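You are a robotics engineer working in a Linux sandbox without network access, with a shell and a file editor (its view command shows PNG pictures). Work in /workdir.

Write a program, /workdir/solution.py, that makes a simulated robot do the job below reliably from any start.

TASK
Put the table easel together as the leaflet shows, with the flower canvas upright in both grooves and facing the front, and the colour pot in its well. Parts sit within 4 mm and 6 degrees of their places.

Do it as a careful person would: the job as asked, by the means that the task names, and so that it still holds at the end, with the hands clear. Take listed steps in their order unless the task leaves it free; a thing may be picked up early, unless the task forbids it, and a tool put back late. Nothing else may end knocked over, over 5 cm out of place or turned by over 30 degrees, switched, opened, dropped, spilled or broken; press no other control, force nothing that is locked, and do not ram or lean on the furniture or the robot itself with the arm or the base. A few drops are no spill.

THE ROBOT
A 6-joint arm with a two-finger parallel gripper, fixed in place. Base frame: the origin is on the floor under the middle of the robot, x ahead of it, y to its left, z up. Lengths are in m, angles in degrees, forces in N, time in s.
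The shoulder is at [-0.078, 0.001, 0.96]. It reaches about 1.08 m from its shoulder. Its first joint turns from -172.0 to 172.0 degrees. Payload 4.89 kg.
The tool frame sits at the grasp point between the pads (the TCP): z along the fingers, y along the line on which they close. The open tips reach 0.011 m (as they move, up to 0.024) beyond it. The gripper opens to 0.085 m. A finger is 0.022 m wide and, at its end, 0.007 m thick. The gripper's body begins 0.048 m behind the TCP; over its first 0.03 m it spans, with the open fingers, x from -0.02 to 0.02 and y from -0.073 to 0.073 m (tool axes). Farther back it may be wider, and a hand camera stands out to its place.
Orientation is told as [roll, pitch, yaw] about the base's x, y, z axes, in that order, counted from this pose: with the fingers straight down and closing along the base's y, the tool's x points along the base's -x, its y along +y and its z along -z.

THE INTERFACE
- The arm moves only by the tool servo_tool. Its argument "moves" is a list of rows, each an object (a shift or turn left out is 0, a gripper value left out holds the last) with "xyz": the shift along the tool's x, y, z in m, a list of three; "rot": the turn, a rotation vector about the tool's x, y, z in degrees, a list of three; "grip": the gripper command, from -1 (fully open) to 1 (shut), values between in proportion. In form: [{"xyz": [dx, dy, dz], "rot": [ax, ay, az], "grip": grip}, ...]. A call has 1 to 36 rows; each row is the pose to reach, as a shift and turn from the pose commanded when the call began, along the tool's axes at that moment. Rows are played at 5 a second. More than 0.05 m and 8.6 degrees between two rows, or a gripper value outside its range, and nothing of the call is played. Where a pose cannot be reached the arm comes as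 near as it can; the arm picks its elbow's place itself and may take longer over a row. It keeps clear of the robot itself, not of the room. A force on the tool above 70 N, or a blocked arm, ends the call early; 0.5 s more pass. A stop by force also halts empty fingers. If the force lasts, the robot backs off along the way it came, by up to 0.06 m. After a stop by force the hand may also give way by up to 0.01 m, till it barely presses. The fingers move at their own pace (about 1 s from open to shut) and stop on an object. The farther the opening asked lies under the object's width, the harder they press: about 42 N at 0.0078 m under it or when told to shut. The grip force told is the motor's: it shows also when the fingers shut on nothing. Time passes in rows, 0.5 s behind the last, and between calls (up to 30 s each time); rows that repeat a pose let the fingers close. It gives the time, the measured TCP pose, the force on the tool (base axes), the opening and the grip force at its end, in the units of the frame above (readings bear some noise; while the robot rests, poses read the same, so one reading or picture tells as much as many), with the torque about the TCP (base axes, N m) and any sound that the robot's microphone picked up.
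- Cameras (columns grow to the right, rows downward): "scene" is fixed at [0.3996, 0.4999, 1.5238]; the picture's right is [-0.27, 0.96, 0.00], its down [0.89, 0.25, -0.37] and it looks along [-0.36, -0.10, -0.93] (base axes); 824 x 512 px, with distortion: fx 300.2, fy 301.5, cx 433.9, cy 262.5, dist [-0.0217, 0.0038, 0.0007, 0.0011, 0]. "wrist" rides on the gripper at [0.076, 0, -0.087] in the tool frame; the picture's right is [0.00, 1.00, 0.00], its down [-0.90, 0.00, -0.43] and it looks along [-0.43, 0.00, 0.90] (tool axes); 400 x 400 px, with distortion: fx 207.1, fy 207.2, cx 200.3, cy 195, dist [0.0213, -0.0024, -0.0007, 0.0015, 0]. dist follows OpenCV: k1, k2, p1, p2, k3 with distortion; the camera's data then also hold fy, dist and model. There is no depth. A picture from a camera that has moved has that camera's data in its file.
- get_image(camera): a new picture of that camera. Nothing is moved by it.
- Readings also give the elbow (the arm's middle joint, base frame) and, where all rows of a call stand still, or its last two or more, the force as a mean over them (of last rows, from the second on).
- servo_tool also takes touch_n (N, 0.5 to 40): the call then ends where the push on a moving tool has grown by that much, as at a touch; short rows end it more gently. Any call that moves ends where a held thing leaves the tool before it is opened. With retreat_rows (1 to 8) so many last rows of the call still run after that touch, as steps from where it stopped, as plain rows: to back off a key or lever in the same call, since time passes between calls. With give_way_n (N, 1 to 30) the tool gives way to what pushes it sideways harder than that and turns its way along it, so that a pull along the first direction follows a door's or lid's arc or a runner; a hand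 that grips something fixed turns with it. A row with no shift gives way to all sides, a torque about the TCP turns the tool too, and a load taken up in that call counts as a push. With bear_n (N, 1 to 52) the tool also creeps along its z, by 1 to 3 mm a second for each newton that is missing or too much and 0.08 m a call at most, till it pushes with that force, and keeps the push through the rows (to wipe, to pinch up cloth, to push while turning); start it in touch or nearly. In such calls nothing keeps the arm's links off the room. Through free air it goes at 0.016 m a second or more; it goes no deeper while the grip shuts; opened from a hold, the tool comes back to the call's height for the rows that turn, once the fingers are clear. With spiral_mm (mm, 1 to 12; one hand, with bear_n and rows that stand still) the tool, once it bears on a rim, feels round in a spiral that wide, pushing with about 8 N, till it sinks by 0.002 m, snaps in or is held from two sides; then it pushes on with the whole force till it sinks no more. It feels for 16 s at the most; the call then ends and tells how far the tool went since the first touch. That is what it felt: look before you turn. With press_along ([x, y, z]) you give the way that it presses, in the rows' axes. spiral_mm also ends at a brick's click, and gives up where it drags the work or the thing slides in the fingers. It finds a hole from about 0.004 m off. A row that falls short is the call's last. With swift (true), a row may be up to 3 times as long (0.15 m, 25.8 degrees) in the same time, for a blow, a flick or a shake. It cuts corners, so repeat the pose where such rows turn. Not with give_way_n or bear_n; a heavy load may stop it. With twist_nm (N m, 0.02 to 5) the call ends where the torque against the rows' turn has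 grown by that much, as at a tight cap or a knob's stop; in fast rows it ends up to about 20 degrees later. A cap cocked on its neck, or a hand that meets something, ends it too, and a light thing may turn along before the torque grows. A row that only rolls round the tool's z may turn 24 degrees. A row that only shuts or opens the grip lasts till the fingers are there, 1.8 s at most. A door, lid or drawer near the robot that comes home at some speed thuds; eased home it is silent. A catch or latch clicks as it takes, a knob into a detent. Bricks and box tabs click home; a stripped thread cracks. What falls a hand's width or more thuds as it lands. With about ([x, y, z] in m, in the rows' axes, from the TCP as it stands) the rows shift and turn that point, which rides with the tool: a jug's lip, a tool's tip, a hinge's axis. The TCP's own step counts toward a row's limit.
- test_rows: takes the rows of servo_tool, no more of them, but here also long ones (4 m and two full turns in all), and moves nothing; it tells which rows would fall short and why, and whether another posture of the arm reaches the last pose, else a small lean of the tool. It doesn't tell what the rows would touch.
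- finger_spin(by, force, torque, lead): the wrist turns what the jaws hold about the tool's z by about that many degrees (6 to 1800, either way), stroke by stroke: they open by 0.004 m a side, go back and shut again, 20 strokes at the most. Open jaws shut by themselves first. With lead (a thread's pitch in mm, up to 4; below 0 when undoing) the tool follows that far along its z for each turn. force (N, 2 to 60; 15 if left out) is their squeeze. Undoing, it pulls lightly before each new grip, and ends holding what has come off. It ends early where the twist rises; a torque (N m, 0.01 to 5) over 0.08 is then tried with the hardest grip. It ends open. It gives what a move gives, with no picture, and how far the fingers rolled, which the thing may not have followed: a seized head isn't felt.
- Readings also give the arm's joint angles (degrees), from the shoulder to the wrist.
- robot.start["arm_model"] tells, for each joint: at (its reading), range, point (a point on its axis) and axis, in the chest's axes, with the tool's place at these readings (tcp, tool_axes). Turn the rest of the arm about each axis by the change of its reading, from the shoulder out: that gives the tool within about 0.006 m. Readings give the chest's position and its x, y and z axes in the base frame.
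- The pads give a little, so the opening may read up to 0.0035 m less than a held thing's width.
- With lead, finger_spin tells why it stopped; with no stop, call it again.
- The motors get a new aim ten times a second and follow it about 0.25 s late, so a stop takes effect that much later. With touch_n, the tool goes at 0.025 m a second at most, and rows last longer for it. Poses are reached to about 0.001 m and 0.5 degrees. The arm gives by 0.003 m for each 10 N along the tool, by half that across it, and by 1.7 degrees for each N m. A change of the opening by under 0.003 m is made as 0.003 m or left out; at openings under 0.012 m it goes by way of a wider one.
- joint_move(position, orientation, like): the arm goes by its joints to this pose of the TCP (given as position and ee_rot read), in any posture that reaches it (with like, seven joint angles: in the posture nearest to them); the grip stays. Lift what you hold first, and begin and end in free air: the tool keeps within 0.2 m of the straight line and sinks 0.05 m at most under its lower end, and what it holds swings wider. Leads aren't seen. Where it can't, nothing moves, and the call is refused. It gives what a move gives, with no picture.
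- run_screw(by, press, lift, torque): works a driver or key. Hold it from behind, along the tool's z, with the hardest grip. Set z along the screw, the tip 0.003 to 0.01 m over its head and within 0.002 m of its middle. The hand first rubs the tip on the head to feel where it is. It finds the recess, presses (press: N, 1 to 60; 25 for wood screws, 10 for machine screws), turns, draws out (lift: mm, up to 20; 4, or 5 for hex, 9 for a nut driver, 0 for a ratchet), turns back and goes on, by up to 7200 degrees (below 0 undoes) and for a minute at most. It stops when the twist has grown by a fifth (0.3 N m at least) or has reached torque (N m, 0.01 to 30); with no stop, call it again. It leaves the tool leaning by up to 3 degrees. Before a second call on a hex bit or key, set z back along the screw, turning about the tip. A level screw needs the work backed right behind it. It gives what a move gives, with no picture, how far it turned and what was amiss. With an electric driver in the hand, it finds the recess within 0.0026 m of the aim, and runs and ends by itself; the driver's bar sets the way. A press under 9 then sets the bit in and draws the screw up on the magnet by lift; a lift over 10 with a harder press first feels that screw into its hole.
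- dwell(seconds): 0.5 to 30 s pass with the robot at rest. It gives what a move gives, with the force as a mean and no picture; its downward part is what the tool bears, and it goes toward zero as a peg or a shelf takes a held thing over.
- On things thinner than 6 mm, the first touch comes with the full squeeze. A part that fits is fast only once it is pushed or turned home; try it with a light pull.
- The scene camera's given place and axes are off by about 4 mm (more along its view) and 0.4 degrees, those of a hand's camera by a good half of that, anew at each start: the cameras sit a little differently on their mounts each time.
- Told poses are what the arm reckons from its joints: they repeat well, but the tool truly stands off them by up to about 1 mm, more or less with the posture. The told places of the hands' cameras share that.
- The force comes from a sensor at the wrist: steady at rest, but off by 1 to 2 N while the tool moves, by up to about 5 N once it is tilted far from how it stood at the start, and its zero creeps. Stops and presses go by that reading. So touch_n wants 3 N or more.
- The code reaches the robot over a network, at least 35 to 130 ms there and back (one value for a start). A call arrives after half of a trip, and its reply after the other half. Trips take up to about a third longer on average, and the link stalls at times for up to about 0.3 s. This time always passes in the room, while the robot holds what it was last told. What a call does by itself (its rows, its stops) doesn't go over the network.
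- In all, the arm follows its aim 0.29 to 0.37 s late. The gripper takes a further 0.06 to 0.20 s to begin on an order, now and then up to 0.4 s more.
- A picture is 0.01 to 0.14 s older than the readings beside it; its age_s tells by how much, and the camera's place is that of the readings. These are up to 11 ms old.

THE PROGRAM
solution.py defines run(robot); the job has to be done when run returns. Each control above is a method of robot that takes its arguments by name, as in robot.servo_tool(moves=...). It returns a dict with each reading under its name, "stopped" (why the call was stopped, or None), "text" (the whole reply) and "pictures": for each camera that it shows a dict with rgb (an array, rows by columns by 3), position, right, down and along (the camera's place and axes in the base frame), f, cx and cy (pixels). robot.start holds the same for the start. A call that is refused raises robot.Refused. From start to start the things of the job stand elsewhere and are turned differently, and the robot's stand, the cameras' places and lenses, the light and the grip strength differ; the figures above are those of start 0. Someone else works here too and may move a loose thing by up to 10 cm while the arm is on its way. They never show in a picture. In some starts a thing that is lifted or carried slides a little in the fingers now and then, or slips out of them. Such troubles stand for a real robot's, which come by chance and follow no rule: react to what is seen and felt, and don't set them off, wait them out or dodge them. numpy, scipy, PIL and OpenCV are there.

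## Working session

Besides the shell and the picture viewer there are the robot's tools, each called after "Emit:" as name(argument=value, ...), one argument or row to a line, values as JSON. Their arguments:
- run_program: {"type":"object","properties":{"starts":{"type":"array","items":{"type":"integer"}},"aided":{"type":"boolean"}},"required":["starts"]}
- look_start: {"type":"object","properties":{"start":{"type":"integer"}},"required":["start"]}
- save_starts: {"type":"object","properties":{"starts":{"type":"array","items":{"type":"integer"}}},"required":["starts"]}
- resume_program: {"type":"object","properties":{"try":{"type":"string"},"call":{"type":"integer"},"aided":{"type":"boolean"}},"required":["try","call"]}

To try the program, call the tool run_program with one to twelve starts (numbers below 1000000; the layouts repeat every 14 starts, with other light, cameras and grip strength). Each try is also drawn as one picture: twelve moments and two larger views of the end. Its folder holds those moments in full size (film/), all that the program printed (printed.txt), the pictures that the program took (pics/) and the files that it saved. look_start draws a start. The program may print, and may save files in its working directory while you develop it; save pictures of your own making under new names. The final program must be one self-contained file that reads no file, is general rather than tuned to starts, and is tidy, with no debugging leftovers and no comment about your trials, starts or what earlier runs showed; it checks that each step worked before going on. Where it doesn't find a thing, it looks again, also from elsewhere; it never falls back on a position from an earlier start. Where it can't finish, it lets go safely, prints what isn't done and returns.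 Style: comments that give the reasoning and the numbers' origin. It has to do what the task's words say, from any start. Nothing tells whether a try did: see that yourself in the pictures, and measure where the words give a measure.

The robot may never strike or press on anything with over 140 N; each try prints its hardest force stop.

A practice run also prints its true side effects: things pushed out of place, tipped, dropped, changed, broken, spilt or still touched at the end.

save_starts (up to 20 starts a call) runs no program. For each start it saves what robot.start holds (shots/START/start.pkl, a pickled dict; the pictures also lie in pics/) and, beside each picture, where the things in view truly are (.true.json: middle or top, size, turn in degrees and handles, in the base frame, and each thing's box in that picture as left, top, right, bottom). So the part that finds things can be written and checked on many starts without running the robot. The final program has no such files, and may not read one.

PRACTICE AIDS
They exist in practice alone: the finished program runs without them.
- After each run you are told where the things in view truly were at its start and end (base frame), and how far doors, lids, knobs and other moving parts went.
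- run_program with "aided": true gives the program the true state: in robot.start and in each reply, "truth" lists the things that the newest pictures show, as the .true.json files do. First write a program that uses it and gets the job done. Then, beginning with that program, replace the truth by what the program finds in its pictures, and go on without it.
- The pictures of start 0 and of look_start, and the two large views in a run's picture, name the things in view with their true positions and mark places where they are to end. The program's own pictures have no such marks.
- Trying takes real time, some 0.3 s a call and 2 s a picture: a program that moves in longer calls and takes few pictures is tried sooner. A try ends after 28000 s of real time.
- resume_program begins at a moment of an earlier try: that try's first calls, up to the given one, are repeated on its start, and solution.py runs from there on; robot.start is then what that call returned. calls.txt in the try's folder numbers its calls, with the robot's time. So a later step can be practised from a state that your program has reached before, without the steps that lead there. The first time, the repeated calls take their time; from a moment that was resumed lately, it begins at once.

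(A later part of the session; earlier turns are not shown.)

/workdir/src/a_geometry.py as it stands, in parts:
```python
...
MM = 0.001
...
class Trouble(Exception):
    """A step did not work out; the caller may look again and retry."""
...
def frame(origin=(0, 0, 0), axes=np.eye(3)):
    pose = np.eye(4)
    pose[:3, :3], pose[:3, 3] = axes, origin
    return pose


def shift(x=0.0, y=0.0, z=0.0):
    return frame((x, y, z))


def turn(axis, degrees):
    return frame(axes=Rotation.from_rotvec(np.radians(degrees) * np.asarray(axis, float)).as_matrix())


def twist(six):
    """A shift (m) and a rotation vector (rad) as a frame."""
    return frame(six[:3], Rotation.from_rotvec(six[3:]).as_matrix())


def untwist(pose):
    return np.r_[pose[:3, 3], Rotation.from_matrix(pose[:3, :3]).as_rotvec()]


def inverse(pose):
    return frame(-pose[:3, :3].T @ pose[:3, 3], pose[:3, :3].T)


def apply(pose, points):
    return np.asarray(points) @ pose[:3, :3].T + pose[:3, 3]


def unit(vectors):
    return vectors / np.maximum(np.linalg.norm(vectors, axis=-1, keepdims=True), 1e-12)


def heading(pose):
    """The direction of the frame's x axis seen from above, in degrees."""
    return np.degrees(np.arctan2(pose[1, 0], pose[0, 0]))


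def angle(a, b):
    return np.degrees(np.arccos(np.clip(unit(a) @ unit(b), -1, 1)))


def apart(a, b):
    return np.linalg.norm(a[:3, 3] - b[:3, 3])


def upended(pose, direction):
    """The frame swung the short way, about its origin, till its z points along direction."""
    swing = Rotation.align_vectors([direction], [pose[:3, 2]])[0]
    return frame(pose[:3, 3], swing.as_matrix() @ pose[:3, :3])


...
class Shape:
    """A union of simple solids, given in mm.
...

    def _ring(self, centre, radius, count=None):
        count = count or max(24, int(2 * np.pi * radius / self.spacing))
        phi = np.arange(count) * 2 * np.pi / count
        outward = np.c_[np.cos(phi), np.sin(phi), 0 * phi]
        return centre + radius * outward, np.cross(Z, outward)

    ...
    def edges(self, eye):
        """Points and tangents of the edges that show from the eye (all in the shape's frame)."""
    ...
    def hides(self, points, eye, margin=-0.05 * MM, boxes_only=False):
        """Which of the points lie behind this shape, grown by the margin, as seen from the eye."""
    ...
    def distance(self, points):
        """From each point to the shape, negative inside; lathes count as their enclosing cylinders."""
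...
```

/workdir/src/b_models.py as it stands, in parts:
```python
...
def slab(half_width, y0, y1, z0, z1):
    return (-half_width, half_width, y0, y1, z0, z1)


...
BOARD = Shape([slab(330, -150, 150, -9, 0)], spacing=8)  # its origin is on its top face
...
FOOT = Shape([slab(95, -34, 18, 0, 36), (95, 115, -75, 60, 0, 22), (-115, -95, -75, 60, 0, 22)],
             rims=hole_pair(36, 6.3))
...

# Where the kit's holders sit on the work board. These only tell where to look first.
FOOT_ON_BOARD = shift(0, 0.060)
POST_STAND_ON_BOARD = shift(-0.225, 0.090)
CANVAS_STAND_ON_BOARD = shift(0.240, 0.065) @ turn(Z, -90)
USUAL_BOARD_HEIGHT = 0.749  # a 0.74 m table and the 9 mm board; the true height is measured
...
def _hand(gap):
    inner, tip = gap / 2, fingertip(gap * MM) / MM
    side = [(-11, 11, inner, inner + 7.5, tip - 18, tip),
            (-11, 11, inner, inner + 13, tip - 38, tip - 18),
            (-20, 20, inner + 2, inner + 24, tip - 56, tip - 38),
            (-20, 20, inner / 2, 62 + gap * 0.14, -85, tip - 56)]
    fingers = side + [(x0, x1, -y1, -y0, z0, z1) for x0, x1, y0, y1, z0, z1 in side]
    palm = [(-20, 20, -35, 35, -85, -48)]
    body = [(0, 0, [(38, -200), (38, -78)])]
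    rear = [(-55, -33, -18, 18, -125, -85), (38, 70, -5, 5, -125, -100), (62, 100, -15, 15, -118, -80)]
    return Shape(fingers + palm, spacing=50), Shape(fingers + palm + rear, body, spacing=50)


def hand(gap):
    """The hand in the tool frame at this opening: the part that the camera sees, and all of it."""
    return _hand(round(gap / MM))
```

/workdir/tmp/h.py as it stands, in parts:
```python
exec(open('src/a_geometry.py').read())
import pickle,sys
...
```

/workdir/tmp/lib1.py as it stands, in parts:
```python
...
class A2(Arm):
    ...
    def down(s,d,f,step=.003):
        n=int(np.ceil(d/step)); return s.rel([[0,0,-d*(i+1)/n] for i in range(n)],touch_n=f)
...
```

View /workdir/tmp/a.png

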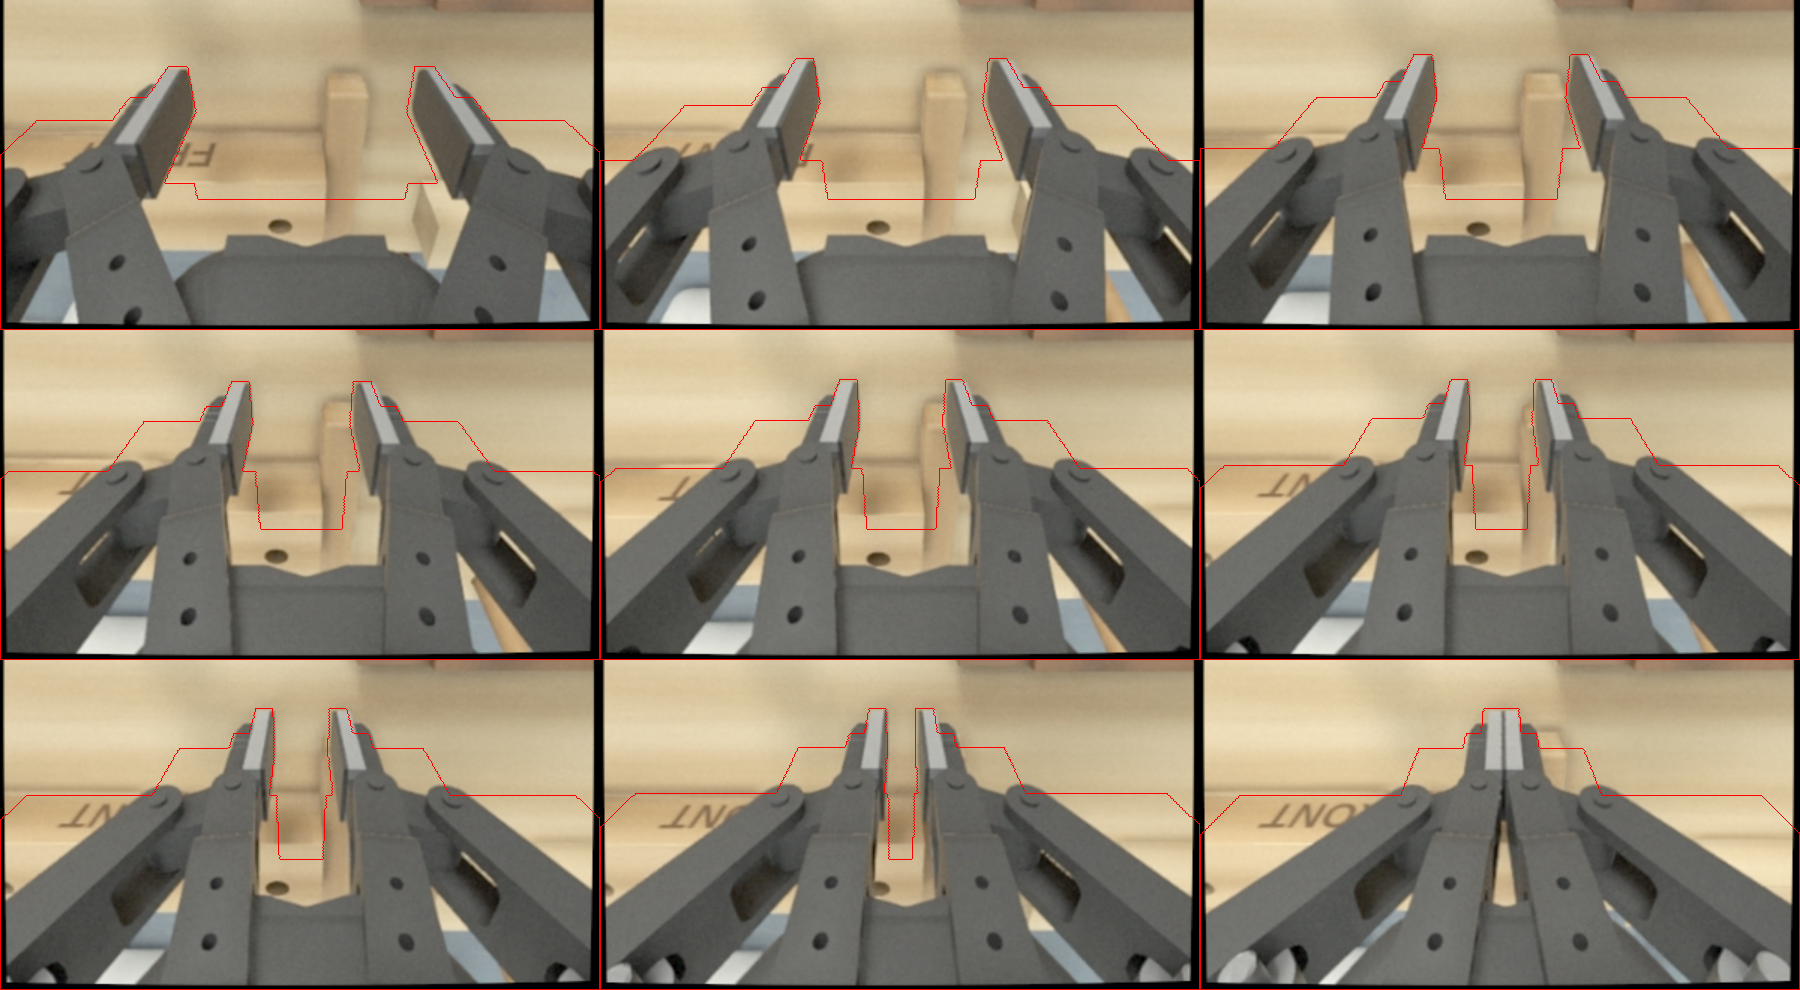

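```bash
cd /workdir && python3 - <<'E'
s=open('src/b_models.py').read()
s=s.replace("""    side = [(-11, 11, inner, inner + 7.5, tip - 18, tip),
            (-11, 11, inner, inner + 13, tip - 38, tip - 18),
            (-20, 20, inner + 2, inner + 24, tip - 56, tip - 38),
            (-20, 20, inner / 2, 62 + gap * 0.14, -85, tip - 56)]""","""    side = [(-11, 11, inner, inner + 7.5, tip - 14, tip),
            (-11, 11, inner, inner + 13, tip - 38, tip - 14),
            (-20, 20, inner + 2, inner + 26, tip - 58, tip - 38),
            (-20, 20, inner * 0.7, 62 + gap * 0.14, -85, tip - 58)]""")
s=s.replace("palm = [(-20, 20, -35, 35, -85, -48)]","palm = [(-20, 20, -35, 35, -85, -52)]")
open('src/b_models.py','w').write(s)
E
cat > src/c_vision.py <<'E'


# ----------------------------------------------------------------------------
# Pictures
# ----------------------------------------------------------------------------

def camera_frame(picture):
    axes = np.array([picture["right"], picture["down"], picture["along"]]).T
    return frame(picture["position"], Rotation.from_matrix(axes).as_matrix())


class Shot:
    """A picture freed of its lens distortion, with the place it was taken from."""

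    def __init__(self, picture, camera, tool=None, gap=None):
        self.camera, self.tool, self.gap = camera, tool, gap
        self.focal = np.array([picture["f"], picture.get("fy", picture["f"])])
        self.centre = np.array([picture["cx"], picture["cy"]])
        self.size = np.array(picture["rgb"].shape[1::-1])
        matrix = np.array([[self.focal[0], 0, self.centre[0]], [0, self.focal[1], self.centre[1]], [0, 0, 1]])
        maps = cv2.initUndistortRectifyMap(matrix, np.array(picture.get("dist", np.zeros(5))), None, matrix,
                                           tuple(self.size), cv2.CV_32FC1)
        self.rgb = cv2.remap(np.asarray(picture["rgb"], np.float32), *maps, cv2.INTER_CUBIC,
                             borderMode=cv2.BORDER_REPLICATE).clip(0, 255)
        # In logarithms, brightness and colour cast are mere offsets.
        self.log = np.log(cv2.GaussianBlur(self.rgb, (0, 0), 0.7) + 6)

    @property
    def eye(self):
        return self.camera[:3, 3]

    def project(self, points):
        local = apply(inverse(self.camera), points)
        return local[..., :2] / np.maximum(local[..., 2:], 1e-4) * self.focal + self.centre

    def sees(self, points, others=(), border=5):
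        """Which points lie in the picture, hidden neither by the hand nor by the other (shape, pose)s."""
        pixels = self.project(points)
        seen = ((pixels > border) & (pixels < self.size - 1 - border)).all(-1)
        covers = [(shape, pose, -0.7 * MM) for shape, pose in others]
        if self.tool is not None:
            covers.append((hand(self.gap)[0], self.tool, 1 * MM))
        for shape, pose, margin in covers:
            back = inverse(pose)
            seen[seen] = ~shape.hides(apply(back, points[seen]), apply(back, self.eye), margin)
        return seen

    def sample(self, image, points):
        pixels = self.project(points).clip(-1, 1e4).astype(np.float32)
        return cv2.remap(image, pixels[..., 0], pixels[..., 1], cv2.INTER_LINEAR, borderMode=cv2.BORDER_REPLICATE)


def ramp(values, low, high):
    return np.clip((values - low) / (high - low), 0, 1).astype(np.float32)


def warmth(shot):
    """Red over blue: about 0.7 higher on the pine board than on the grey table or the floor."""
    warm = shot.log[..., 0] - shot.log[..., 2]
    return ramp(warm - np.percentile(warm[shot.log[..., 1] > np.log(60)], 25), 0.15, 0.5)


# ----------------------------------------------------------------------------
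# Coarse search: pictures are laid flat on a level plane and matched with footprints
# ----------------------------------------------------------------------------

class Chart:
    """A level grid of square cells round the origin of a frame."""

    def __init__(self, pose, half_x, half_y, cell):
        self.pose, self.cell = pose, cell
        xs, ys = (np.arange(-round(half / cell), round(half / cell) + 1) * cell for half in (half_x, half_y))
        self.local = np.stack([*np.meshgrid(xs, ys), np.zeros((len(ys), len(xs)))], -1)
        self.points = apply(pose, self.local)

    def paint(self, shots, feature, others=()):
        """The feature's mean over the shots in each cell, and the number of shots that see the cell."""
        total, count = np.zeros((2, *self.points.shape[:2]), np.float32)
        for shot in shots:
            seen = shot.sees(self.points, others)
            total += seen * shot.sample(feature(shot), self.points)
            count += seen
        return total / np.maximum(count, 1), count

    def match(self, values, known, footprint, radius, band, yaws):
        """The best score in each cell, and its yaw: how much more of the feature lies on the
        footprint than in a band round it. Unseen cells count for half a miss."""
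        stamp = Chart(np.eye(4), radius + band, radius + band, self.cell).local
        best, best_yaw = np.full(values.shape, -np.inf), np.zeros(values.shape)
        signed = np.where(known, values - 0.5, 0).astype(np.float32)
        for yaw in yaws:
            inside = footprint(apply(turn(Z, -yaw), stamp))
            around = ~inside & (ndimage.distance_transform_edt(~inside) * self.cell <= band)
            kernel = inside / inside.sum() - around / around.sum()
            score = cv2.filter2D(signed, -1, kernel.astype(np.float32), borderType=cv2.BORDER_CONSTANT)
            best_yaw[score > best] = yaw
            best = np.maximum(best, score)
        return best, best_yaw

    def peaks(self, score, yaw, count, spacing):
        """The highest local maxima as (score, pose)."""
        top = np.argwhere(score == ndimage.maximum_filter(score, 2 * round(spacing / self.cell) + 1))
        top = sorted(map(tuple, top), key=lambda cell: -score[cell])[:count]
        return [(score[cell], self.pose @ frame(self.local[cell]) @ turn(Z, yaw[cell])) for cell in top]


def guess_board(shots):
    """The likeliest place of the work board within the arm's reach, as (score, pose)."""
    chart = Chart(shift(z=USUAL_BOARD_HEIGHT), 1.2, 1.2, 0.01)
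    values, count = chart.paint(shots, warmth)
    score, yaw = chart.match(values, count > 0, lambda points: BOARD.distance(points - 4 * MM * Z) < 0,
                             BOARD.radius, 0.025, range(0, 180, 3))
    score, pose = chart.peaks(score, yaw, 1, 0.1)[0]
    # The board is laid out for whoever stands in front of it.
    return score, pose if pose[:2, 1] @ pose[:2, 3] > 0 else pose @ turn(Z, 180)
E
cat > tmp/dev.py <<'E'
import glob,pickle,json,time,sys,os
for f in sorted(glob.glob('/workdir/src/[a-y]_*.py')): exec(compile(open(f).read(),f,'exec'))
np.set_printoptions(precision=3,suppress=True,linewidth=200)
def ori(e): return Rotation.from_euler('xyz',e,degrees=True).as_matrix()@np.diag([-1.,1,-1])
E
cat > tmp/t2.py <<'E'
exec(open('tmp/dev.py').read())
B={}
for n in sorted(map(int,os.listdir('shots'))):
    for t in json.load(open(f'shots/{n}/pics/000_scene.true.json'))['things']+json.load(open(f'shots/{n}/pics/000_wrist.true.json'))['things']:
        if 'board' in t['name']: B[n%14]=t
for n in sorted(map(int,os.listdir('shots'))):
    s=pickle.load(open(f'shots/{n}/start.pkl','rb'));P=s['pictures']
    sh=[Shot(P['scene'],camera_frame(P['scene'])),Shot(P['wrist'],camera_frame(P['wrist']),frame(s['position'],ori(s['ee_rot'])),s['finger_gap'])]
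    t=time.time();sc,p=guess_board(sh);b=B.get(n%14,dict(centre=[.545,.587,0],yaw=0))
    print(n,n%14,'%.2f'%sc,(p[:2,3]-b['centre'][:2])*1000,round(heading(p)-b['yaw']),'%.1fs'%(time.time()-t))
E
python3 tmp/t2.py
```

```text
0 0 0.46 [-15.   3.] 0 0.3s
1 1 0.68 [-5. -7.] 0 0.4s
2 2 0.59 [-5.  3.] 0 0.2s
3 3 0.61 [5. 3.] 0 0.3s
4 4 0.61 [-5.  3.] 0 0.2s
5 5 0.64 [-5.  3.] -3 0.2s
6 6 0.64 [-5. 13.] -3 0.4s
7 7 0.55 [-5.  3.] -3 0.2s
8 8 0.61 [5. 3.] -3 0.4s
9 9 0.54 [ -5. -17.] 0 0.4s
10 10 0.52 [-15.  13.] -3 0.3s
11 11 0.68 [-5. -7.] 0 0.2s
12 12 0.64 [-5.  3.] -3 0.2s
13 13 0.69 [  7. -19.] 0 0.2s
14 0 0.59 [5. 3.] 0 0.2s
15 1 0.61 [-5. -7.] -3 0.2s
16 2 0.58 [-65.  -7.] 0 0.2s
17 3 0.54 [-5.  3.] -3 0.2s
18 4 0.71 [-5.  3.] 0 0.4s
19 5 0.54 [-5.  3.] -3 0.2s
20 6 0.70 [-5. -7.] 0 0.3s
21 7 0.72 [-5.  3.] -3 0.2s
22 8 0.60 [5. 3.] -3 0.2s
23 9 0.74 [-5. -7.] 0 0.2s
24 10 0.60 [-75.  -7.] 0 0.2s
25 11 0.56 [-15.   3.] 0 0.2s
26 12 0.61 [ -5. -17.] 3 0.2s
27 13 0.66 [-3.  1.] 0 0.2s
28 0 0.63 [5. 3.] -3 0.2s
29 1 0.63 [-5.  3.] 0 0.2s
30 2 0.55 [-5.  3.] 3 0.2s
31 3 0.45 [-5.  3.] -3 0.2s
32 4 0.52 [-15.  13.] -3 0.2s
33 5 0.58 [5. 3.] 3 0.2s
34 6 0.71 [ -5. -17.] -3 0.2s
35 7 0.71 [-5. -7.] -3 0.2s
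36 8 0.60 [-5. -7.] -3 0.2s
37 9 0.67 [-5. -7.] 0 0.2s
38 10 0.62 [-5.  3.] -3 0.2s
39 11 0.62 [ 5. -7.] -3 0.2s
40 12 0.63 [-5. 13.] -3 0.2s
41 13 0.60 [ 7. 21.] 0 0.2s
43 1 0.63 [-5. -7.] 0 0.2s
44 2 0.61 [-15.   3.] 0 0.3s
46 4 0.64 [-5.  3.] -3 0.2s
47 5 0.64 [-5.  3.] 0 0.2s
48 6 0.53 [-5. 13.] -3 0.2s
49 7 0.66 [-15.   3.] 0 0.2s
51 9 0.63 [-5.  3.] 0 0.2s
54 12 0.61 [5. 3.] -3 0.2s
55 13 0.76 [-3.  1.] 0 0.3s
57 1 0.58 [-5.  3.] -3 0.2s
58 2 0.55 [ 5. -7.] 0 0.2s
60 4 0.73 [-5. -7.] -3 0.2s
```

```bash
cd /workdir && cat > tmp/t3.py <<'E'
exec(open('tmp/dev.py').read())
T={}
for n in sorted(map(int,os.listdir('shots'))):
    d={}
    for c in ('scene','wrist'):
        th=json.load(open(f'shots/{n}/pics/000_{c}.true.json'))['things']
        for t in th:
            if 'yaw' in t: T.setdefault(n%14,{})[(t['name'],tuple(np.round(t['centre'],2)))]=t
for n in range(14):
    b=[t for t in T[n].values() if 'board' in t['name']][0]
    B=frame([*b['centre'][:2],.749])@turn(Z,b['yaw'])
    f=apply(B,[.072,.06,0])
    print(n,b['centre'][:2],b['yaw'],'right post r=%.3f'%np.hypot(f[0]-.06,f[1]),' '.join('%s(%d,%d,%d,y%d,t%d)'%(t['name'].split()[-1],*np.round(apply(inverse(B),t['centre'])*1000),t['yaw']-b['yaw'],t['tilt']) for t in T[n].values() if t['name'].split()[-1] in('knob','ledge','bar','pot','tub','canvas')))
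E
python3 tmp/t3.py
```

```text
0 [0.545, 0.587] 0.0 right post r=0.854 knob(-314,-25,14,y74,t0) knob(-207,57,14,y-180,t0) ledge(-200,-94,10,y0,t0) pot(0,-90,20,y0,t0) canvas(240,65,45,y-90,t0) bar(252,-92,10,y163,t0)
1 [0.495, 0.437] 0.0 right post r=0.710 knob(-373,-72,5,y95,t0) knob(-182,179,5,y66,t0) ledge(-241,-88,10,y108,t0) canvas(240,65,45,y-90,t0) bar(266,-84,10,y-5,t0) pot(0,-90,20,y0,t0) tub(-50,345,33,y0,t0)
2 [0.445, 0.587] 0.0 right post r=0.792 knob(-293,143,14,y147,t0) knob(-156,173,3,y174,t90) ledge(-200,-94,10,y0,t0) canvas(240,65,45,y-90,t0) bar(340,56,8,y116,t11) pot(-20,-105,20,y-77,t0)
3 [0.445, 0.637] 0.0 right post r=0.833 knob(-312,122,14,y-151,t0) knob(-191,15,14,y119,t0) ledge(-262,-92,10,y171,t0) canvas(240,65,45,y-90,t0) bar(312,-53,10,y-113,t0) pot(20,-89,20,y171,t0)
4 [0.545, 0.537] 0.0 right post r=0.816 knob(-386,112,5,y74,t0) knob(-218,-16,14,y151,t0) ledge(-200,-94,10,y0,t0) canvas(240,65,45,y-90,t0) bar(253,-90,10,y-33,t0) pot(0,-90,20,y0,t0)
5 [0.445, 0.487] 0.0 right post r=0.713 knob(-377,140,5,y132,t0) knob(-150,12,14,y2,t0) ledge(-229,-97,10,y-153,t0) canvas(240,65,45,y-90,t0) bar(301,-94,10,y-45,t0) pot(0,-90,20,y0,t0)
6 [0.495, 0.487] 0.0 right post r=0.746 knob(-351,-18,3,y100,t89) knob(-195,-20,14,y-169,t0) ledge(-232,-115,10,y173,t0) canvas(240,65,45,y-90,t0) bar(200,-90,10,y0,t0) pot(0,-90,20,y0,t0)
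7 [0.495, 0.487] 0.0 right post r=0.746 knob(-324,-81,14,y-36,t0) knob(-201,53,14,y-15,t0) ledge(-200,-94,10,y0,t0) canvas(240,65,45,y-90,t0) bar(254,-92,10,y35,t0) pot(4,-108,20,y16,t0)
8 [0.545, 0.487] 0.0 right post r=0.781 knob(-363,74,5,y11,t0) knob(-77,177,3,y-178,t90) ledge(-172,-119,10,y-159,t0) canvas(240,65,45,y-90,t0) bar(303,-70,10,y28,t0) pot(-18,-83,20,y36,t0)
9 [0.595, 0.537] 0.0 right post r=0.851 knob(-328,-16,14,y-18,t0) knob(-108,171,3,y7,t90) ledge(-200,-94,10,y0,t0) canvas(240,65,45,y-90,t0) bar(200,-90,10,y0,t0) pot(0,-90,20,y0,t0)Traceback (most recent call last):
  File "/workdir/tmp/t3.py", line 10, in <module>
    b=[t for t in T[n].values() if 'board' in t['name']][0]
      ~~~~~~~~~~~~~~~~~~~~~~~~~~~~~~~~~~~~~~~~~~~~~~~~~~^^^
IndexError: list index out of range
```

```bash
cd /workdir && python3 - <<'E'
s=open('src/a_geometry.py').read()
s=s.replace('''    def _ring(self, centre, radius, count=None):''','''    @functools.cached_property
    def skin(self):
        """Points all over the surface, 7 mm apart at most."""
        def marks(low, high):
            return np.linspace(low, high, int(np.ceil((high - low) / (7 * MM))) + 1)

        found = []
        for box in self.boxes:
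            grid = np.stack(np.meshgrid(*(marks(*span) for span in box)), -1).reshape(-1, 3)
            found.append(grid[np.isclose(grid[:, :, None], box).any((1, 2))])
        for centre, outline in self.lathes:
            radius = outline[:, 0].max()
            found += [self._ring(centre + z * Z, radius, max(12, int(radius / MM)))[0]
                      for z in marks(outline[0, 1], outline[-1, 1])]
        points = np.vstack(found)
        return points[self.distance(points) > -0.1 * MM]

    def _ring(self, centre, radius, count=None):''')
open('src/a_geometry.py','w').write(s)
E
cat > src/d_fit.py <<'E'


# ----------------------------------------------------------------------------
# Fine fit: a model's edges are pulled onto the edges in the pictures
# ----------------------------------------------------------------------------

class Edges:
    """A model's visible edge points in one shot, with the picture's edge strength across each."""

    STEP = 0.25  # px between samples

    def __init__(self, shot, shape, pose, others, reach):
        points, tangents = shape.edges(apply(inverse(pose), shot.eye))
        points, tangents = apply(pose, points), tangents @ pose[:3, :3].T
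        seen = shot.sees(points, others)
        self.share = seen.mean() if len(seen) else 0.0
        self.points, tangents = points[seen], tangents[seen]
        pixels = shot.project(self.points)
        run = shot.project(self.points + 0.01 * MM * tangents) - pixels
        along = unit(run)
        across = along[:, ::-1] * [1, -1]
        # Points that crowd within a pixel tell no more than one would.
        self.weight = np.minimum(np.linalg.norm(run, axis=1) * shape.spacing / (0.01 * MM) / 2, 1)
        # How many pixels each point moves across its edge for a metre's shift in the room.
        local, pull = apply(inverse(shot.camera), self.points), across * shot.focal
        self.slope = (np.c_[pull, -(pull * local[:, :2]).sum(1) / local[:, 2]] / local[:, 2:]) @ shot.camera[:3, :3].T
        self.reach = reach
        self.offsets = np.arange(-reach - 1.5, reach + 1.6, self.STEP)
        self.strength = np.zeros((len(pixels), len(self.offsets)))
        if len(pixels):
            line = pixels[:, None] + self.offsets[:, None] * across[:, None]
            colours = sum(cv2.remap(shot.rgb, (line + k * along[:, None]).astype(np.float32), None, cv2.INTER_CUBIC,
                                    borderMode=cv2.BORDER_REPLICATE) for k in (-1, 0, 1)) / 3
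            change = np.linalg.norm(ndimage.gaussian_filter1d(colours, 2.0, axis=1, order=1), axis=2) / self.STEP
            # Contrast against the local brightness, so that dark wood counts like pale wood.
            self.strength = change / (colours.mean(2) + 60)

    def jacobian(self, pivot):
        """Pixels across the edge for a small shift along and turn about the pivot's axes."""
        axes = pivot[:3, :3]
        return np.c_[self.slope @ axes, np.cross(self.points - pivot[:3, 3], self.slope) @ axes]

    def nearest(self):
        """For each point the offset of the likeliest picture edge, and how clear that edge is (0 to 1)."""
        strength, inner = self.strength, self.strength[:, 6:-6]
        peak = np.pad(inner * ((inner >= strength[:, 5:-7]) & (inner > strength[:, 7:-5])), ((0, 0), (6, 6)))
        k = (peak * np.exp(-(self.offsets / self.reach) ** 2)).argmax(1).clip(1, len(self.offsets) - 2)
        rows = np.arange(len(k))
        before, top, after = (strength[rows, k + d] for d in (-1, 0, 1))
        between = (0.5 * (before - after) / np.minimum(before - 2 * top + after, -1e-9)).clip(-1, 1)
        # Wood grain and sensor noise stay below a contrast of about 0.015 a pixel.
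        return self.offsets[k] + between * self.STEP, ramp(peak[rows, k], 0.015, 0.06)

    def normal_equations(self, jacobian):
        offset, clearness = self.nearest()
        weight = self.weight * clearness / (1 + (offset / (0.4 * self.reach)) ** 2)
        return jacobian.T @ (jacobian * weight[:, None]), jacobian.T @ (weight * offset)

    def support(self, shifts):
        """How much edge the points would lie on after each of these shifts (columns, in px)."""
        edge = ndimage.gaussian_filter1d(np.minimum(self.strength, 0.12), 2.0, axis=1)
        edge -= edge.mean(1, keepdims=True)
        edge[:, [0, -1]] = 0
        k = np.rint((shifts - self.offsets[0]) / self.STEP).astype(int).clip(0, len(self.offsets) - 1)
        return self.weight @ np.take_along_axis(edge, k, 1)

    def agreement(self):
        """The share of the points that lie on a picture edge."""
        offset, clearness = self.nearest()
        return float(self.weight @ (np.sqrt(clearness) * (np.abs(offset) < 1)) / (self.weight.sum() + 3))


def spread(shift_mm, turn_degrees):
    """How far off a guess may be along and about three axes."""
    return np.r_[np.broadcast_to(shift_mm, 3) * MM, np.radians(np.broadcast_to(turn_degrees, 3))]


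def fit(shape, guess, shots, doubt, others=(), pivot=None):
    """The pose near the guess that suits the shots best, and its agreement with each of them.

    The doubt is the guess's spread in the pivot's axes; by default the room's, at the shape's middle.
    """
    pivot = frame(apply(guess, shape.middle)) if pivot is None else pivot

    def moved(step):
        return pivot @ twist(step) @ inverse(pivot) @ guess

    # Random trials first, drawn ever closer round the best one: near edges would trap a plain descent.
    step, random = np.zeros(6), np.random.default_rng(0)
    for scale in (1.0, 0.4):
        sights = [Edges(shot, shape, moved(step), others, 4 + 10 * scale) for shot in shots]
        jacobians = [sight.jacobian(pivot) for sight in sights]
        best = np.zeros(6)
        for narrowing, count in ((1, 1200), (0.35, 400), (0.12, 200)):
            trials = np.vstack([best, best + random.normal(size=(count, 6)) * doubt * scale * narrowing])
            score = sum(sight.support(jacobian @ trials.T) for sight, jacobian in zip(sights, jacobians))
            best = trials[np.argmax(score - 0.01 * (((step + trials) / doubt) ** 2).sum(1))]
        step += best
    for reach in (2.5, 2, 1.5, 1.5, 1.5):
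        # The errors along one edge are alike, so that each point counts only as one with 1.5 px of noise.
        hessian, gradient = np.diag((1.5 / doubt) ** 2), -step * (1.5 / doubt) ** 2
        for shot in shots:
            sight = Edges(shot, shape, moved(step), others, reach)
            h, g = sight.normal_equations(sight.jacobian(pivot))
            hessian, gradient = hessian + h, gradient + g
        step += np.linalg.solve(hessian, gradient)
    return moved(step), [Edges(shot, shape, moved(step), others, 1.5).agreement() for shot in shots]


def calibrate(shots, mount, shape, pose, others):
    """The camera's true place on the hand and a still thing's pose, from shots taken all round it."""
    doubt = np.r_[spread(4, 0.4), spread(20, (0.2, 0.2, 3))]
    step, pivot = np.zeros(12), frame(pose[:3, 3])
    # Each shot is fitted by itself first, as the mount's error shifts the thing differently in each.
    poses = [fit(shape, pose, [shot], spread(5, (0.3, 0.3, 1.5)), others)[0] for shot in shots]
    sights = [Edges(shot, shape, own, others, 1.5) for shot, own in zip(shots, poses)]
    for round_ in range(6):
        placed = pivot @ twist(step[6:]) @ inverse(pivot) @ pose
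        hessian, gradient = np.diag((1.5 / doubt) ** 2), -step * (1.5 / doubt) ** 2
        for k, shot in enumerate(shots):
            sight = sights[k] if round_ == 0 else Edges(shot, shape, placed, others, 2 if round_ < 3 else 1.5)
            jacobian = np.c_[-sight.jacobian(shot.camera), sight.jacobian(pivot)]
            h, g = sight.normal_equations(jacobian)
            if round_ == 0:
                g = g + h[:, 6:] @ untwist(inverse(pivot) @ poses[k] @ inverse(pose) @ pivot)
            hessian, gradient = hessian + h, gradient + g
        step += np.linalg.solve(hessian, gradient)
        for shot in shots:
            shot.camera = shot.tool @ mount @ twist(step[:6])
    return mount @ twist(step[:6]), pivot @ twist(step[6:]) @ inverse(pivot) @ pose
E
cat > src/e_arm.py <<'E'


# ----------------------------------------------------------------------------
# The arm
# ----------------------------------------------------------------------------

DOWN = frame(axes=np.diag([-1.0, 1.0, -1.0]))  # the tool's axes at roll, pitch and yaw 0
FULL_OPENING = 85 * MM
ROWS_PER_CALL = 36


def lean(tool):
    """By how many degrees the fingers point away from straight down."""
    return angle(tool[:3, 2], -Z)


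def swing_and_yaw(tool):
    """A tool's axes as a turn about the vertical (degrees), followed by a lean (rotation vector)."""
    plumb = upended(tool, -Z)
    return untwist(tool @ inverse(plumb))[3:], heading(plumb @ DOWN)


def between(a, b, step, step_degrees, yaw_change=None):
    """Evenly spaced tool poses from just after a up to b."""
    (swing_a, yaw_a), (swing_b, yaw_b) = swing_and_yaw(a), swing_and_yaw(b)
    yaw = (yaw_b - yaw_a + 180) % 360 - 180
    if yaw_change is not None:
        yaw += 360 * round((yaw_change - yaw) / 360)
    turned = abs(yaw) + np.degrees(np.linalg.norm(swing_b - swing_a))
    count = max(1, int(np.ceil(max(apart(a, b) / step, turned / step_degrees) - 1e-6)))
    return [twist(np.r_[a[:3, 3] + t * (b - a)[:3, 3], swing_a + t * (swing_b - swing_a)])
            @ turn(Z, yaw_a + t * yaw) @ DOWN for t in np.arange(1, count + 1) / count]


Posture = collections.namedtuple("Posture", "base elbow roll links")


class Arm:
    """The robot's controls in terms of absolute tool poses."""

    def __init__(self, robot):
        self.robot = robot
        self._read(robot.start)
        self.aim = self.tool
        self.told_mount = inverse(self.tool) @ camera_frame(robot.start["pictures"]["wrist"])
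        self.mount = self.told_mount
        # The link lengths, from the joints' axes. The list's third entry is no real joint.
        model = robot.start["arm_model"]
        point, axis = np.array(model["point"]), np.array(model["axis"])
        self.limits = np.array(model["range"], float)
        self.shoulder = point[0] + robot.start["chest position"]
        self.upper, self.fore = (np.linalg.norm(np.cross(axis[1], point[b] - point[a])) for a, b in ((1, 3), (3, 4)))
        self.sideways = abs(axis[1] @ (point[5] - point[0]))
        self.wrist = abs(axis[5] @ (point[6] - point[5]))
        self.hand_length = abs(axis[6] @ (model["tcp"] - point[5]))

    def _read(self, reply):
        axes = Rotation.from_euler("xyz", reply["ee_rot"], degrees=True).as_matrix()
        self.tool = frame(reply["position"], axes) @ DOWN
        self.gap, self.force = reply["finger_gap"], np.array(reply["wrist_force"])

    def posture(self, tool):
        """The joints (degrees) with the elbow up and points along the wrist, or None if out of reach."""
        pointing = tool[:3, 2]
        wrist = tool[:3, 3] - self.hand_length * pointing
        out = wrist - self.shoulder
        if np.hypot(*out[:2]) < 2 * self.sideways:
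            return None
        base = np.arctan2(out[1], out[0]) - np.arcsin(self.sideways / np.hypot(*out[:2]))
        ahead = np.array([np.cos(base), np.sin(base), 0])
        left = np.cross(Z, ahead)
        dip = np.arctan2(-pointing[2], pointing @ ahead)
        across = np.sin(dip) * ahead + np.cos(dip) * Z
        inner = wrist - self.wrist * across
        far, high = (inner - self.shoulder) @ ahead, (inner - self.shoulder)[2]
        cosine = (far ** 2 + high ** 2 - self.upper ** 2 - self.fore ** 2) / (2 * self.upper * self.fore)
        elbow = np.arccos(np.clip(cosine, -1, 1))
        upper = np.arctan2(far, high) - np.arctan2(self.fore * np.sin(elbow), self.upper + self.fore * np.cos(elbow))
        roll = np.arctan2(np.cross(-across, tool[:3, 0]) @ pointing, -across @ tool[:3, 0])
        joints = np.degrees([base, upper, 0, elbow, upper + elbow + np.pi / 2 - dip, np.arccos(pointing @ left), roll])
        # Some degrees are kept in hand at each limit, and more where the arm would lose a freedom.
        spare = np.array([5, 5, -1, 12, 5, 20, 4])
        if (joints < self.limits[:, 0] + spare).any() or (joints > self.limits[:, 1] - spare).any() or joints[5] < 25:
            return None
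        forearm = inner - self.sideways * left
        back = np.sin(upper + elbow) * ahead + np.cos(upper + elbow) * Z
        links = [wrist, wrist + 0.05 * pointing, inner, forearm] + [forearm - d * back for d in (0.07, 0.14, 0.21)]
        return Posture(joints[0], joints[3], joints[6], np.array(links))

    def play(self, poses, **options):
        """Goes through the poses, a row each. Returns why the robot stopped early, or None."""
        for first in range(0, len(poses), ROWS_PER_CALL):
            batch = poses[first:first + ROWS_PER_CALL]
            steps = [untwist(inverse(self.aim) @ pose) for pose in batch]
            reply = self.robot.servo_tool(
                moves=[{"xyz": s[:3].tolist(), "rot": np.degrees(s[3:]).tolist()} for s in steps], **options)
            self._read(reply)
            self._track_aim([self.aim] + batch, reply, options)
            if reply["stopped"]:
                return reply["stopped"]
            if "bear_n" not in options and apart(self.tool, batch[-1]) > 8 * MM:
                return "the arm fell short"
        return None

    def _track_aim(self, poses, reply, options):
        """Rows count from the commanded pose. Keeping track of it spares each move the last one's error."""
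        if "on the row's line" in reply["text"] and set(options) == {"touch_n"}:
            line = [pose for a, b in zip(poses, poses[1:]) for pose in between(a, b, 0.2 * MM, 1)]
            self.aim = min(line, key=lambda pose: apart(pose, self.tool))
        elif reply["stopped"] or set(options) - {"touch_n"} or "now the measured" in reply["text"]:
            self.aim = self.tool
        else:
            error = untwist(inverse(poses[-1]) @ self.tool)
            astray = np.linalg.norm(error[:3]) > 4 * MM or np.linalg.norm(error[3:]) > np.radians(2)
            self.aim = poses[-1] @ twist(error * (1 if astray else 0.1))

    def glide(self, target, step=20 * MM):
        """A straight move; the last row is repeated so that the arm has settled when it ends."""
        return self.play(between(self.aim, target, step, 6) + [target])

    def creep(self, target, touch, step=4 * MM):
        """A slow straight move that ends at a touch of that many newtons."""
        return self.play(between(self.aim, target, step, 1.5), touch_n=touch)

    def grip(self, opening):
        command = float(np.clip(1 - 2 * opening / FULL_OPENING, -1, 1))
        self._read(self.robot.servo_tool(moves=[{"grip": command}]))

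    def rest(self):
        self._read(self.robot.dwell(seconds=0.5))

    def shoot(self):
        picture = self.robot.get_image(camera="wrist")["pictures"]["wrist"]
        # The camera's axes are told more finely than the tool's angles.
        tool = frame(self.tool[:3, 3], (camera_frame(picture) @ inverse(self.told_mount))[:3, :3])
        return Shot(picture, tool @ self.mount, tool, self.gap)

    def scene(self):
        picture = self.robot.get_image(camera="scene")["pictures"]["scene"]
        return Shot(picture, camera_frame(picture))
E
sed -i '1s/.*/import collections\nimport functools/' src/a_geometry.py
cat > tmp/t4.py <<'E'
exec(open('tmp/dev.py').read())
class R: pass
for n in (0,5,13):
    R.start=pickle.load(open(f'shots/{n}/start.pkl','rb'));a=Arm(R)
    print(a.upper,a.fore,a.sideways,a.wrist,a.hand_length,a.shoulder,a.posture(a.tool)[:3],R.start['joint angles'])
print(a.posture(frame([.5,.5,.9])@turn(Z,90)@DOWN)[:3], a.posture(frame([.5,.5,.9])@turn(Z,90)@turn(Y,-30)@DOWN))
print(len(hand(.04)[1].skin),len(POST.skin),len(LEDGE.skin))
# calibration on logged views
L=[l for l in pickle.load(open('runs/004_start9/log.pkl','rb')) if l['name']!='hand']
M0=frame((.0757,0,-.087),np.array([[0,1,0],[-.9026,0,-.4305],[-.4305,0,.9026]]).T);M0=frame(M0[:3,3],Rotation.from_matrix(M0[:3,:3]).as_matrix())
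def mk(l):
    tool=frame(l['p'],(camera_frame(l['pic'])@inverse(M0))[:3,:3]);return Shot(l['pic'],tool@M0,tool,.085)
S=[mk(L[i]) for i in (1,2,3,4,5,6)]
t=time.time();m,p=calibrate(S,M0,FOOT,shift(.598,.593,.749)@turn(Z,1),[]);print(untwist(inverse(M0)@m)*1000,untwist(p)*1000,time.time()-t)
for s in S:
    t=time.time();q,a=fit(FOOT,p@shift(.004,-.003,0)@turn(Z,2),[s],spread((5,5,.2),(.1,.1,2)));print(untwist(inverse(p)@q)*1000,a,time.time()-t)
E
python3 tmp/t4.py
```

```text
0.4249986210160334 0.3919683443884372 0.1339717 0.10002337999999997 0.24198046 [0.06 0.   0.96] (np.float64(89.66912117784574), np.float64(98.63341717595635), np.float64(89.66912117784574)) [89.7, 10.7, 0.0, 98.7, 109.4, 90.0, 89.7]
0.42499427365717335 0.39199423354406127 0.13394677 0.10002143 0.24205575999999998 [0.06 0.   0.96] (np.float64(48.21402507251751), np.float64(102.39398794096536), np.float64(48.21402507251751)) [48.2, -7.6, 0.0, 102.4, 94.9, 90.0, 48.2]
0.42502137596487133 0.39197834380741403 0.13394271 0.09997285 0.24198345 [ 0.06 -0.    0.96] (np.float64(17.97409551550058), np.float64(99.91988221871475), np.float64(17.874070023920638)) [17.9, -0.2, 0.0, 99.9, 99.7, 90.1, 17.9]
(np.float64(37.076939625451594), np.float64(89.27576901526703), np.float64(-52.92306037454839)) Posture(base=np.float64(27.437625312104014), elbow=np.float64(107.35286222829474), roll=np.float64(-59.0572178928746), links=array([[0.5  , 0.379, 1.11 ],
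       [0.5  , 0.404, 1.066],
       [0.414, 0.334, 1.084],
       [0.476, 0.216, 1.084],
       [0.43 , 0.192, 1.131],
       [0.384, 0.168, 1.178],
       [0.338, 0.144, 1.224]]))
2129 312 858
[ 0.382 -1.658  0.652  3.982 -0.256  5.598] [595.899 595.962 748.419   1.243   1.001  -5.949] 0.6220188140869141
[-0.081  0.071  0.061  0.284  0.135  1.788] [0.7959768365760505] 0.06306099891662598
[ 0.143  0.113 -0.065  0.752  0.161  0.34 ] [0.8076663521654004] 0.059694528579711914
[-0.052 -0.095  0.037 -0.275  0.112 -0.777] [0.8036026484426754] 0.07137036323547363
[-0.052 -0.114 -0.054 -0.003 -0.453  1.037] [0.8172851801182541] 0.05347776412963867
[ 0.132  0.083  0.005 -0.265  0.241 -1.12 ] [0.8664498832546885] 0.07704663276672363
[ 0.115  0.02   0.01  -0.247  0.275 -1.097] [0.8687218212694565] 0.06230473518371582
```

```bash
cd /workdir && cat >> src/b_models.py <<'E'
E
python3 - <<'E'
s=open('/workdir/src/b_models.py').read()
s=s.replace('''# Where the kit's holders''','''# The table round the board, and space to keep out of behind it: the tub, the leaning leaflet, the wall.
TABLE = Shape([slab(900, -190, 500, -60, -9)], spacing=500)
BACKGROUND = Shape([(-220, 120, 212, 480, -9, 110), (125, 600, 195, 480, -9, 60), (125, 600, 215, 480, 60, 150),
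                    (125, 600, 240, 480, 150, 280), slab(900, 480, 600, -9, 900)], spacing=500)

# Where the kit's holders''')
open('/workdir/src/b_models.py','w').write(s)
E
cat > src/g_room.py <<'E'


# ----------------------------------------------------------------------------
# What stands where, and how the hand gets round it
# ----------------------------------------------------------------------------

TRAVEL_MARGIN = 18 * MM  # kept free round the hand and its load on the way, as the arm rounds corners
FLOOR_MARGIN = 1.5 * MM  # fingertips may come this near to the board or the table
LINK_RADIUS = 55 * MM    # the wrist's housings and the forearm


class Room:
    def __init__(self, arm):
        self.arm = arm
        self.board = None
        self.holders = {}  # shape: pose, for the foot and the two stands
        self.parts = []

    def things(self, *without):
        """The holders and the parts whose places are known, as (shape, pose)."""
        return ([(shape, pose) for shape, pose in self.holders.items() if shape not in without]
                + [(part.shape, part.pose) for part in self.parts if part.pose is not None and part not in without])

    def floor_gap(self, points):
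        local = apply(inverse(self.board), points)
        return np.minimum(BOARD.distance(local), TABLE.distance(local)).min()

    def gap(self, points, *without):
        """The least distance from the points to anything but the floor, up to 0.1 m."""
        least = min(0.1, BACKGROUND.distance(apply(inverse(self.board), points)).min())
        for shape, pose in self.things(*without):
            local = apply(inverse(pose), points)
            local = local[((local - shape.middle) ** 2).sum(1) < (shape.radius + max(least, 0)) ** 2]
            if len(local):
                least = min(least, shape.distance(local).min())
        return least

    def body_points(self, tool, opening, load=None):
        """Points all over the hand and its load, a (shape, pose in the tool frame)."""
        points = hand(opening)[1].skin
        if load is not None:
            points = np.vstack([points, apply(load[1], load[0].skin)])
        return apply(tool, points)

    def reachable(self, tool):
        """The posture for this tool pose, if there is one that keeps the wrist off everything."""
        posture = self.arm.posture(tool)
        if posture is None or min(self.gap(posture.links), self.floor_gap(posture.links)) < LINK_RADIUS + 10 * MM:
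            return None
        return posture

    def clearance(self, tool, opening, load=None):
        points = self.body_points(tool, opening, load)
        return min(self.gap(points), self.floor_gap(points))

    def raised(self, tool, height):
        """The tool lifted to the height, and drawn in toward the shoulder as far as the reach demands."""
        if height <= tool[2, 3]:
            return tool
        inward = unit((self.arm.shoulder - tool[:3, 3]) * [1, 1, 0])
        for pull in np.arange(0, 0.16, 0.01):
            lifted = frame((height - tool[2, 3]) * Z + pull * inward) @ tool
            if self.arm.posture(lifted):
                break
        return lifted

    def route(self, start, end, opening, load=None):
        """Rows from start to end over the lowest arch that is free, or None."""
        postures = [self.arm.posture(start), self.arm.posture(end)]
        # The wrist can't roll right round, which decides the way that the hand turns.
        yaw_change = None if None in postures else np.diff([p.base - p.roll for p in postures])[0]
        near_start, near_end = (min(TRAVEL_MARGIN, self.clearance(tool, opening, load)) - 2 * MM
                                for tool in (start, end))
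        step = 30 * MM if load else 45 * MM
        lowest = min(start[2, 3], end[2, 3])
        for height in np.arange(lowest, self.board[2, 3] + 0.48, 0.02):
            up, over = self.raised(start, height), self.raised(end, height)
            middle = between(up, over, step, 7.5, yaw_change)
            short = apart(start, end) < 40 * MM and len(middle) < 4
            legs = [(middle, min(near_start, near_end) if short else TRAVEL_MARGIN - 2 * MM)]
            legs = [(between(start, up, step, 7.5), near_start)] * (up is not start) + legs
            legs += [(between(over, end, step, 7.5), near_end)] * (over is not end)
            if all(self.reachable(tool) and self.clearance(tool, opening, load) >= margin
                   for rows, margin in legs for tool in rows):
                # A repeated row at each corner lets the lagging arm catch up.
                return [tool for rows, _ in legs for tool in rows + rows[-1:]]
        return None

    def viewpoints(self, target, distance, yaw=None, slant=0):
        """Tool poses that show the target just beyond the fingertips, those most like the wish first.

        The yaw is the bearing of the view; by default it looks away from the robot.
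        """
        if yaw is None:
            yaw = np.degrees(np.arctan2(*(target - self.arm.shoulder)[1::-1]))
        # The part of the picture that the fingers leave free lies 13 degrees off the tool's axis.
        spot = self.arm.mount[:3, 3] + distance * turn(Y, -13)[:3, 2]
        changes = itertools.product(range(-180, 180, 15), (-15, 0, 15, 30, 45))
        for swing, tilt in sorted(changes, key=lambda c: abs(c[0]) / 3 + abs(c[1] - slant)):
            yield frame(target) @ turn(Z, yaw + swing) @ turn(Y, -tilt) @ DOWN @ frame(-spot)
E
cat > src/h_job.py <<'E'


class Job:
    def __init__(self, robot):
        self.robot = robot
        self.arm = Arm(robot)
        self.room = Room(self.arm)

    def load(self):
        return None

    def travel(self, tool):
        rows = self.room.route(self.arm.aim, tool, self.arm.gap, self.load())
        if rows is None:
            raise Trouble("found no free way for the hand")
        stopped = self.arm.play(rows)
        if stopped:
            raise Trouble(stopped)

    def look(self, target, distance, yaw=None, slant=0):
        for tool in self.room.viewpoints(target, distance, yaw, slant):
            if self.room.reachable(tool) and self.room.clearance(tool, self.arm.gap) > TRAVEL_MARGIN + 10 * MM:
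                self.travel(tool)
                return self.arm.shoot()
        raise Trouble("found no place to look from")

    def survey(self):
        return [self.look(apply(self.room.board, [x, 0.02, 0]), 0.42, heading(self.room.board) + 90)
                for x in (-0.27, 0, 0.24)]

    def collect(self):
        arm, room = self.arm, self.room
        P = self.robot.start["pictures"]
        shots = [Shot(P["scene"], camera_frame(P["scene"])), Shot(P["wrist"], camera_frame(P["wrist"]), arm.tool, arm.gap)]
        score, room.board = guess_board(shots)
        room.holders = {Shape([slab(400, -200, 200, 0, 190)], spacing=500): room.board}
        shots = self.survey()
        score, board = guess_board(shots)
        room.board, agree = fit(BOARD, board, shots, spread((8, 8, 4), (0.1, 0.1, 2)))
        print(score, untwist(board), untwist(room.board), agree)
        foot, agree = fit(FOOT, room.board @ FOOT_ON_BOARD, shots, spread((5, 5, 1), (0.1, 0.1, 2)))
        print(untwist(foot), agree)
        room.holders = {FOOT: foot, Shape([slab(63, -20, 20, 0, 175)], spacing=500): room.board @ POST_STAND_ON_BOARD,
                        Shape([slab(63, -20, 20, 0, 95)], spacing=500): room.board @ CANVAS_STAND_ON_BOARD}
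        top = apply(foot, [0, 0, 0.036])
        shots = [self.look(top, d, heading(foot) + yaw, slant) for d, yaw, slant in
                 ((0.17, 90, 0), (0.2, 0, 15), (0.33, -90, 0), (0.17, -90, -15), (0.2, 180, 0), (0.25, 90, 30))]
        mount, foot = calibrate(shots, arm.mount, FOOT, foot, [])
        print(untwist(inverse(arm.mount) @ mount) * 1000, untwist(foot) * 1000)
        arm.mount = mount
        for x, y in ((-0.2, -0.08), (-0.2, 0.15), (0, -0.09), (0.24, 0.065), (0.25, -0.09)):
            self.look(apply(room.board, [x, y, 0.01]), 0.27)


def run(robot):
    Job(robot).collect()
E
cat > tmp/hook.py <<'E'


_plain_run = run
def run(robot):
    import pickle, time
    log = [("start", {}, robot.start)]
    class Spy:
        start, Refused = robot.start, robot.Refused
        def __getattr__(self, name):
            def call(**k):
                r = getattr(robot, name)(**k)
                log.append((name, k, r))
                if name != "get_image":
                    m = k.get("moves", [])
                    print("   #%d %s t=%.1f rows=%d %s p=%s r=%s F=%s gap=%s %s" % (len(log) - 1, name, r["clock"], len(m), {a: b for a, b in k.items() if a != "moves"} or (m[0] if "grip" in m[0] else ""), r["position"], r["ee_rot"], r["wrist_force"], r["finger_gap"], (r["stopped"] or "")[:70]), " ".join(l for l in r["text"].split("\n") if "sound" in l or "heard" in l or "out of reach" in l))
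                else:
                    print("   #%d picture %d" % (len(log) - 1, sum(l[0] == "get_image" for l in log)))
                return r
            return call
    np.set_printoptions(precision=2, suppress=True, linewidth=200)
    try:
        _plain_run(Spy())
    finally:
        pickle.dump(log, open("log.pkl", "wb"))
        print("cpu", time.process_time())
E
cat > build.py <<'E'
import glob,sys
s=''.join(open(f).read() for f in sorted(glob.glob('/workdir/src/*.py')))
if 'dev' in sys.argv: s+=open('/workdir/tmp/hook.py').read()
compile(s,'solution.py','exec')
open('/workdir/solution.py','w').write(s); print(len(s.split('\n')),'lines')
E
python3 build.py dev
```

```text
828 lines
```

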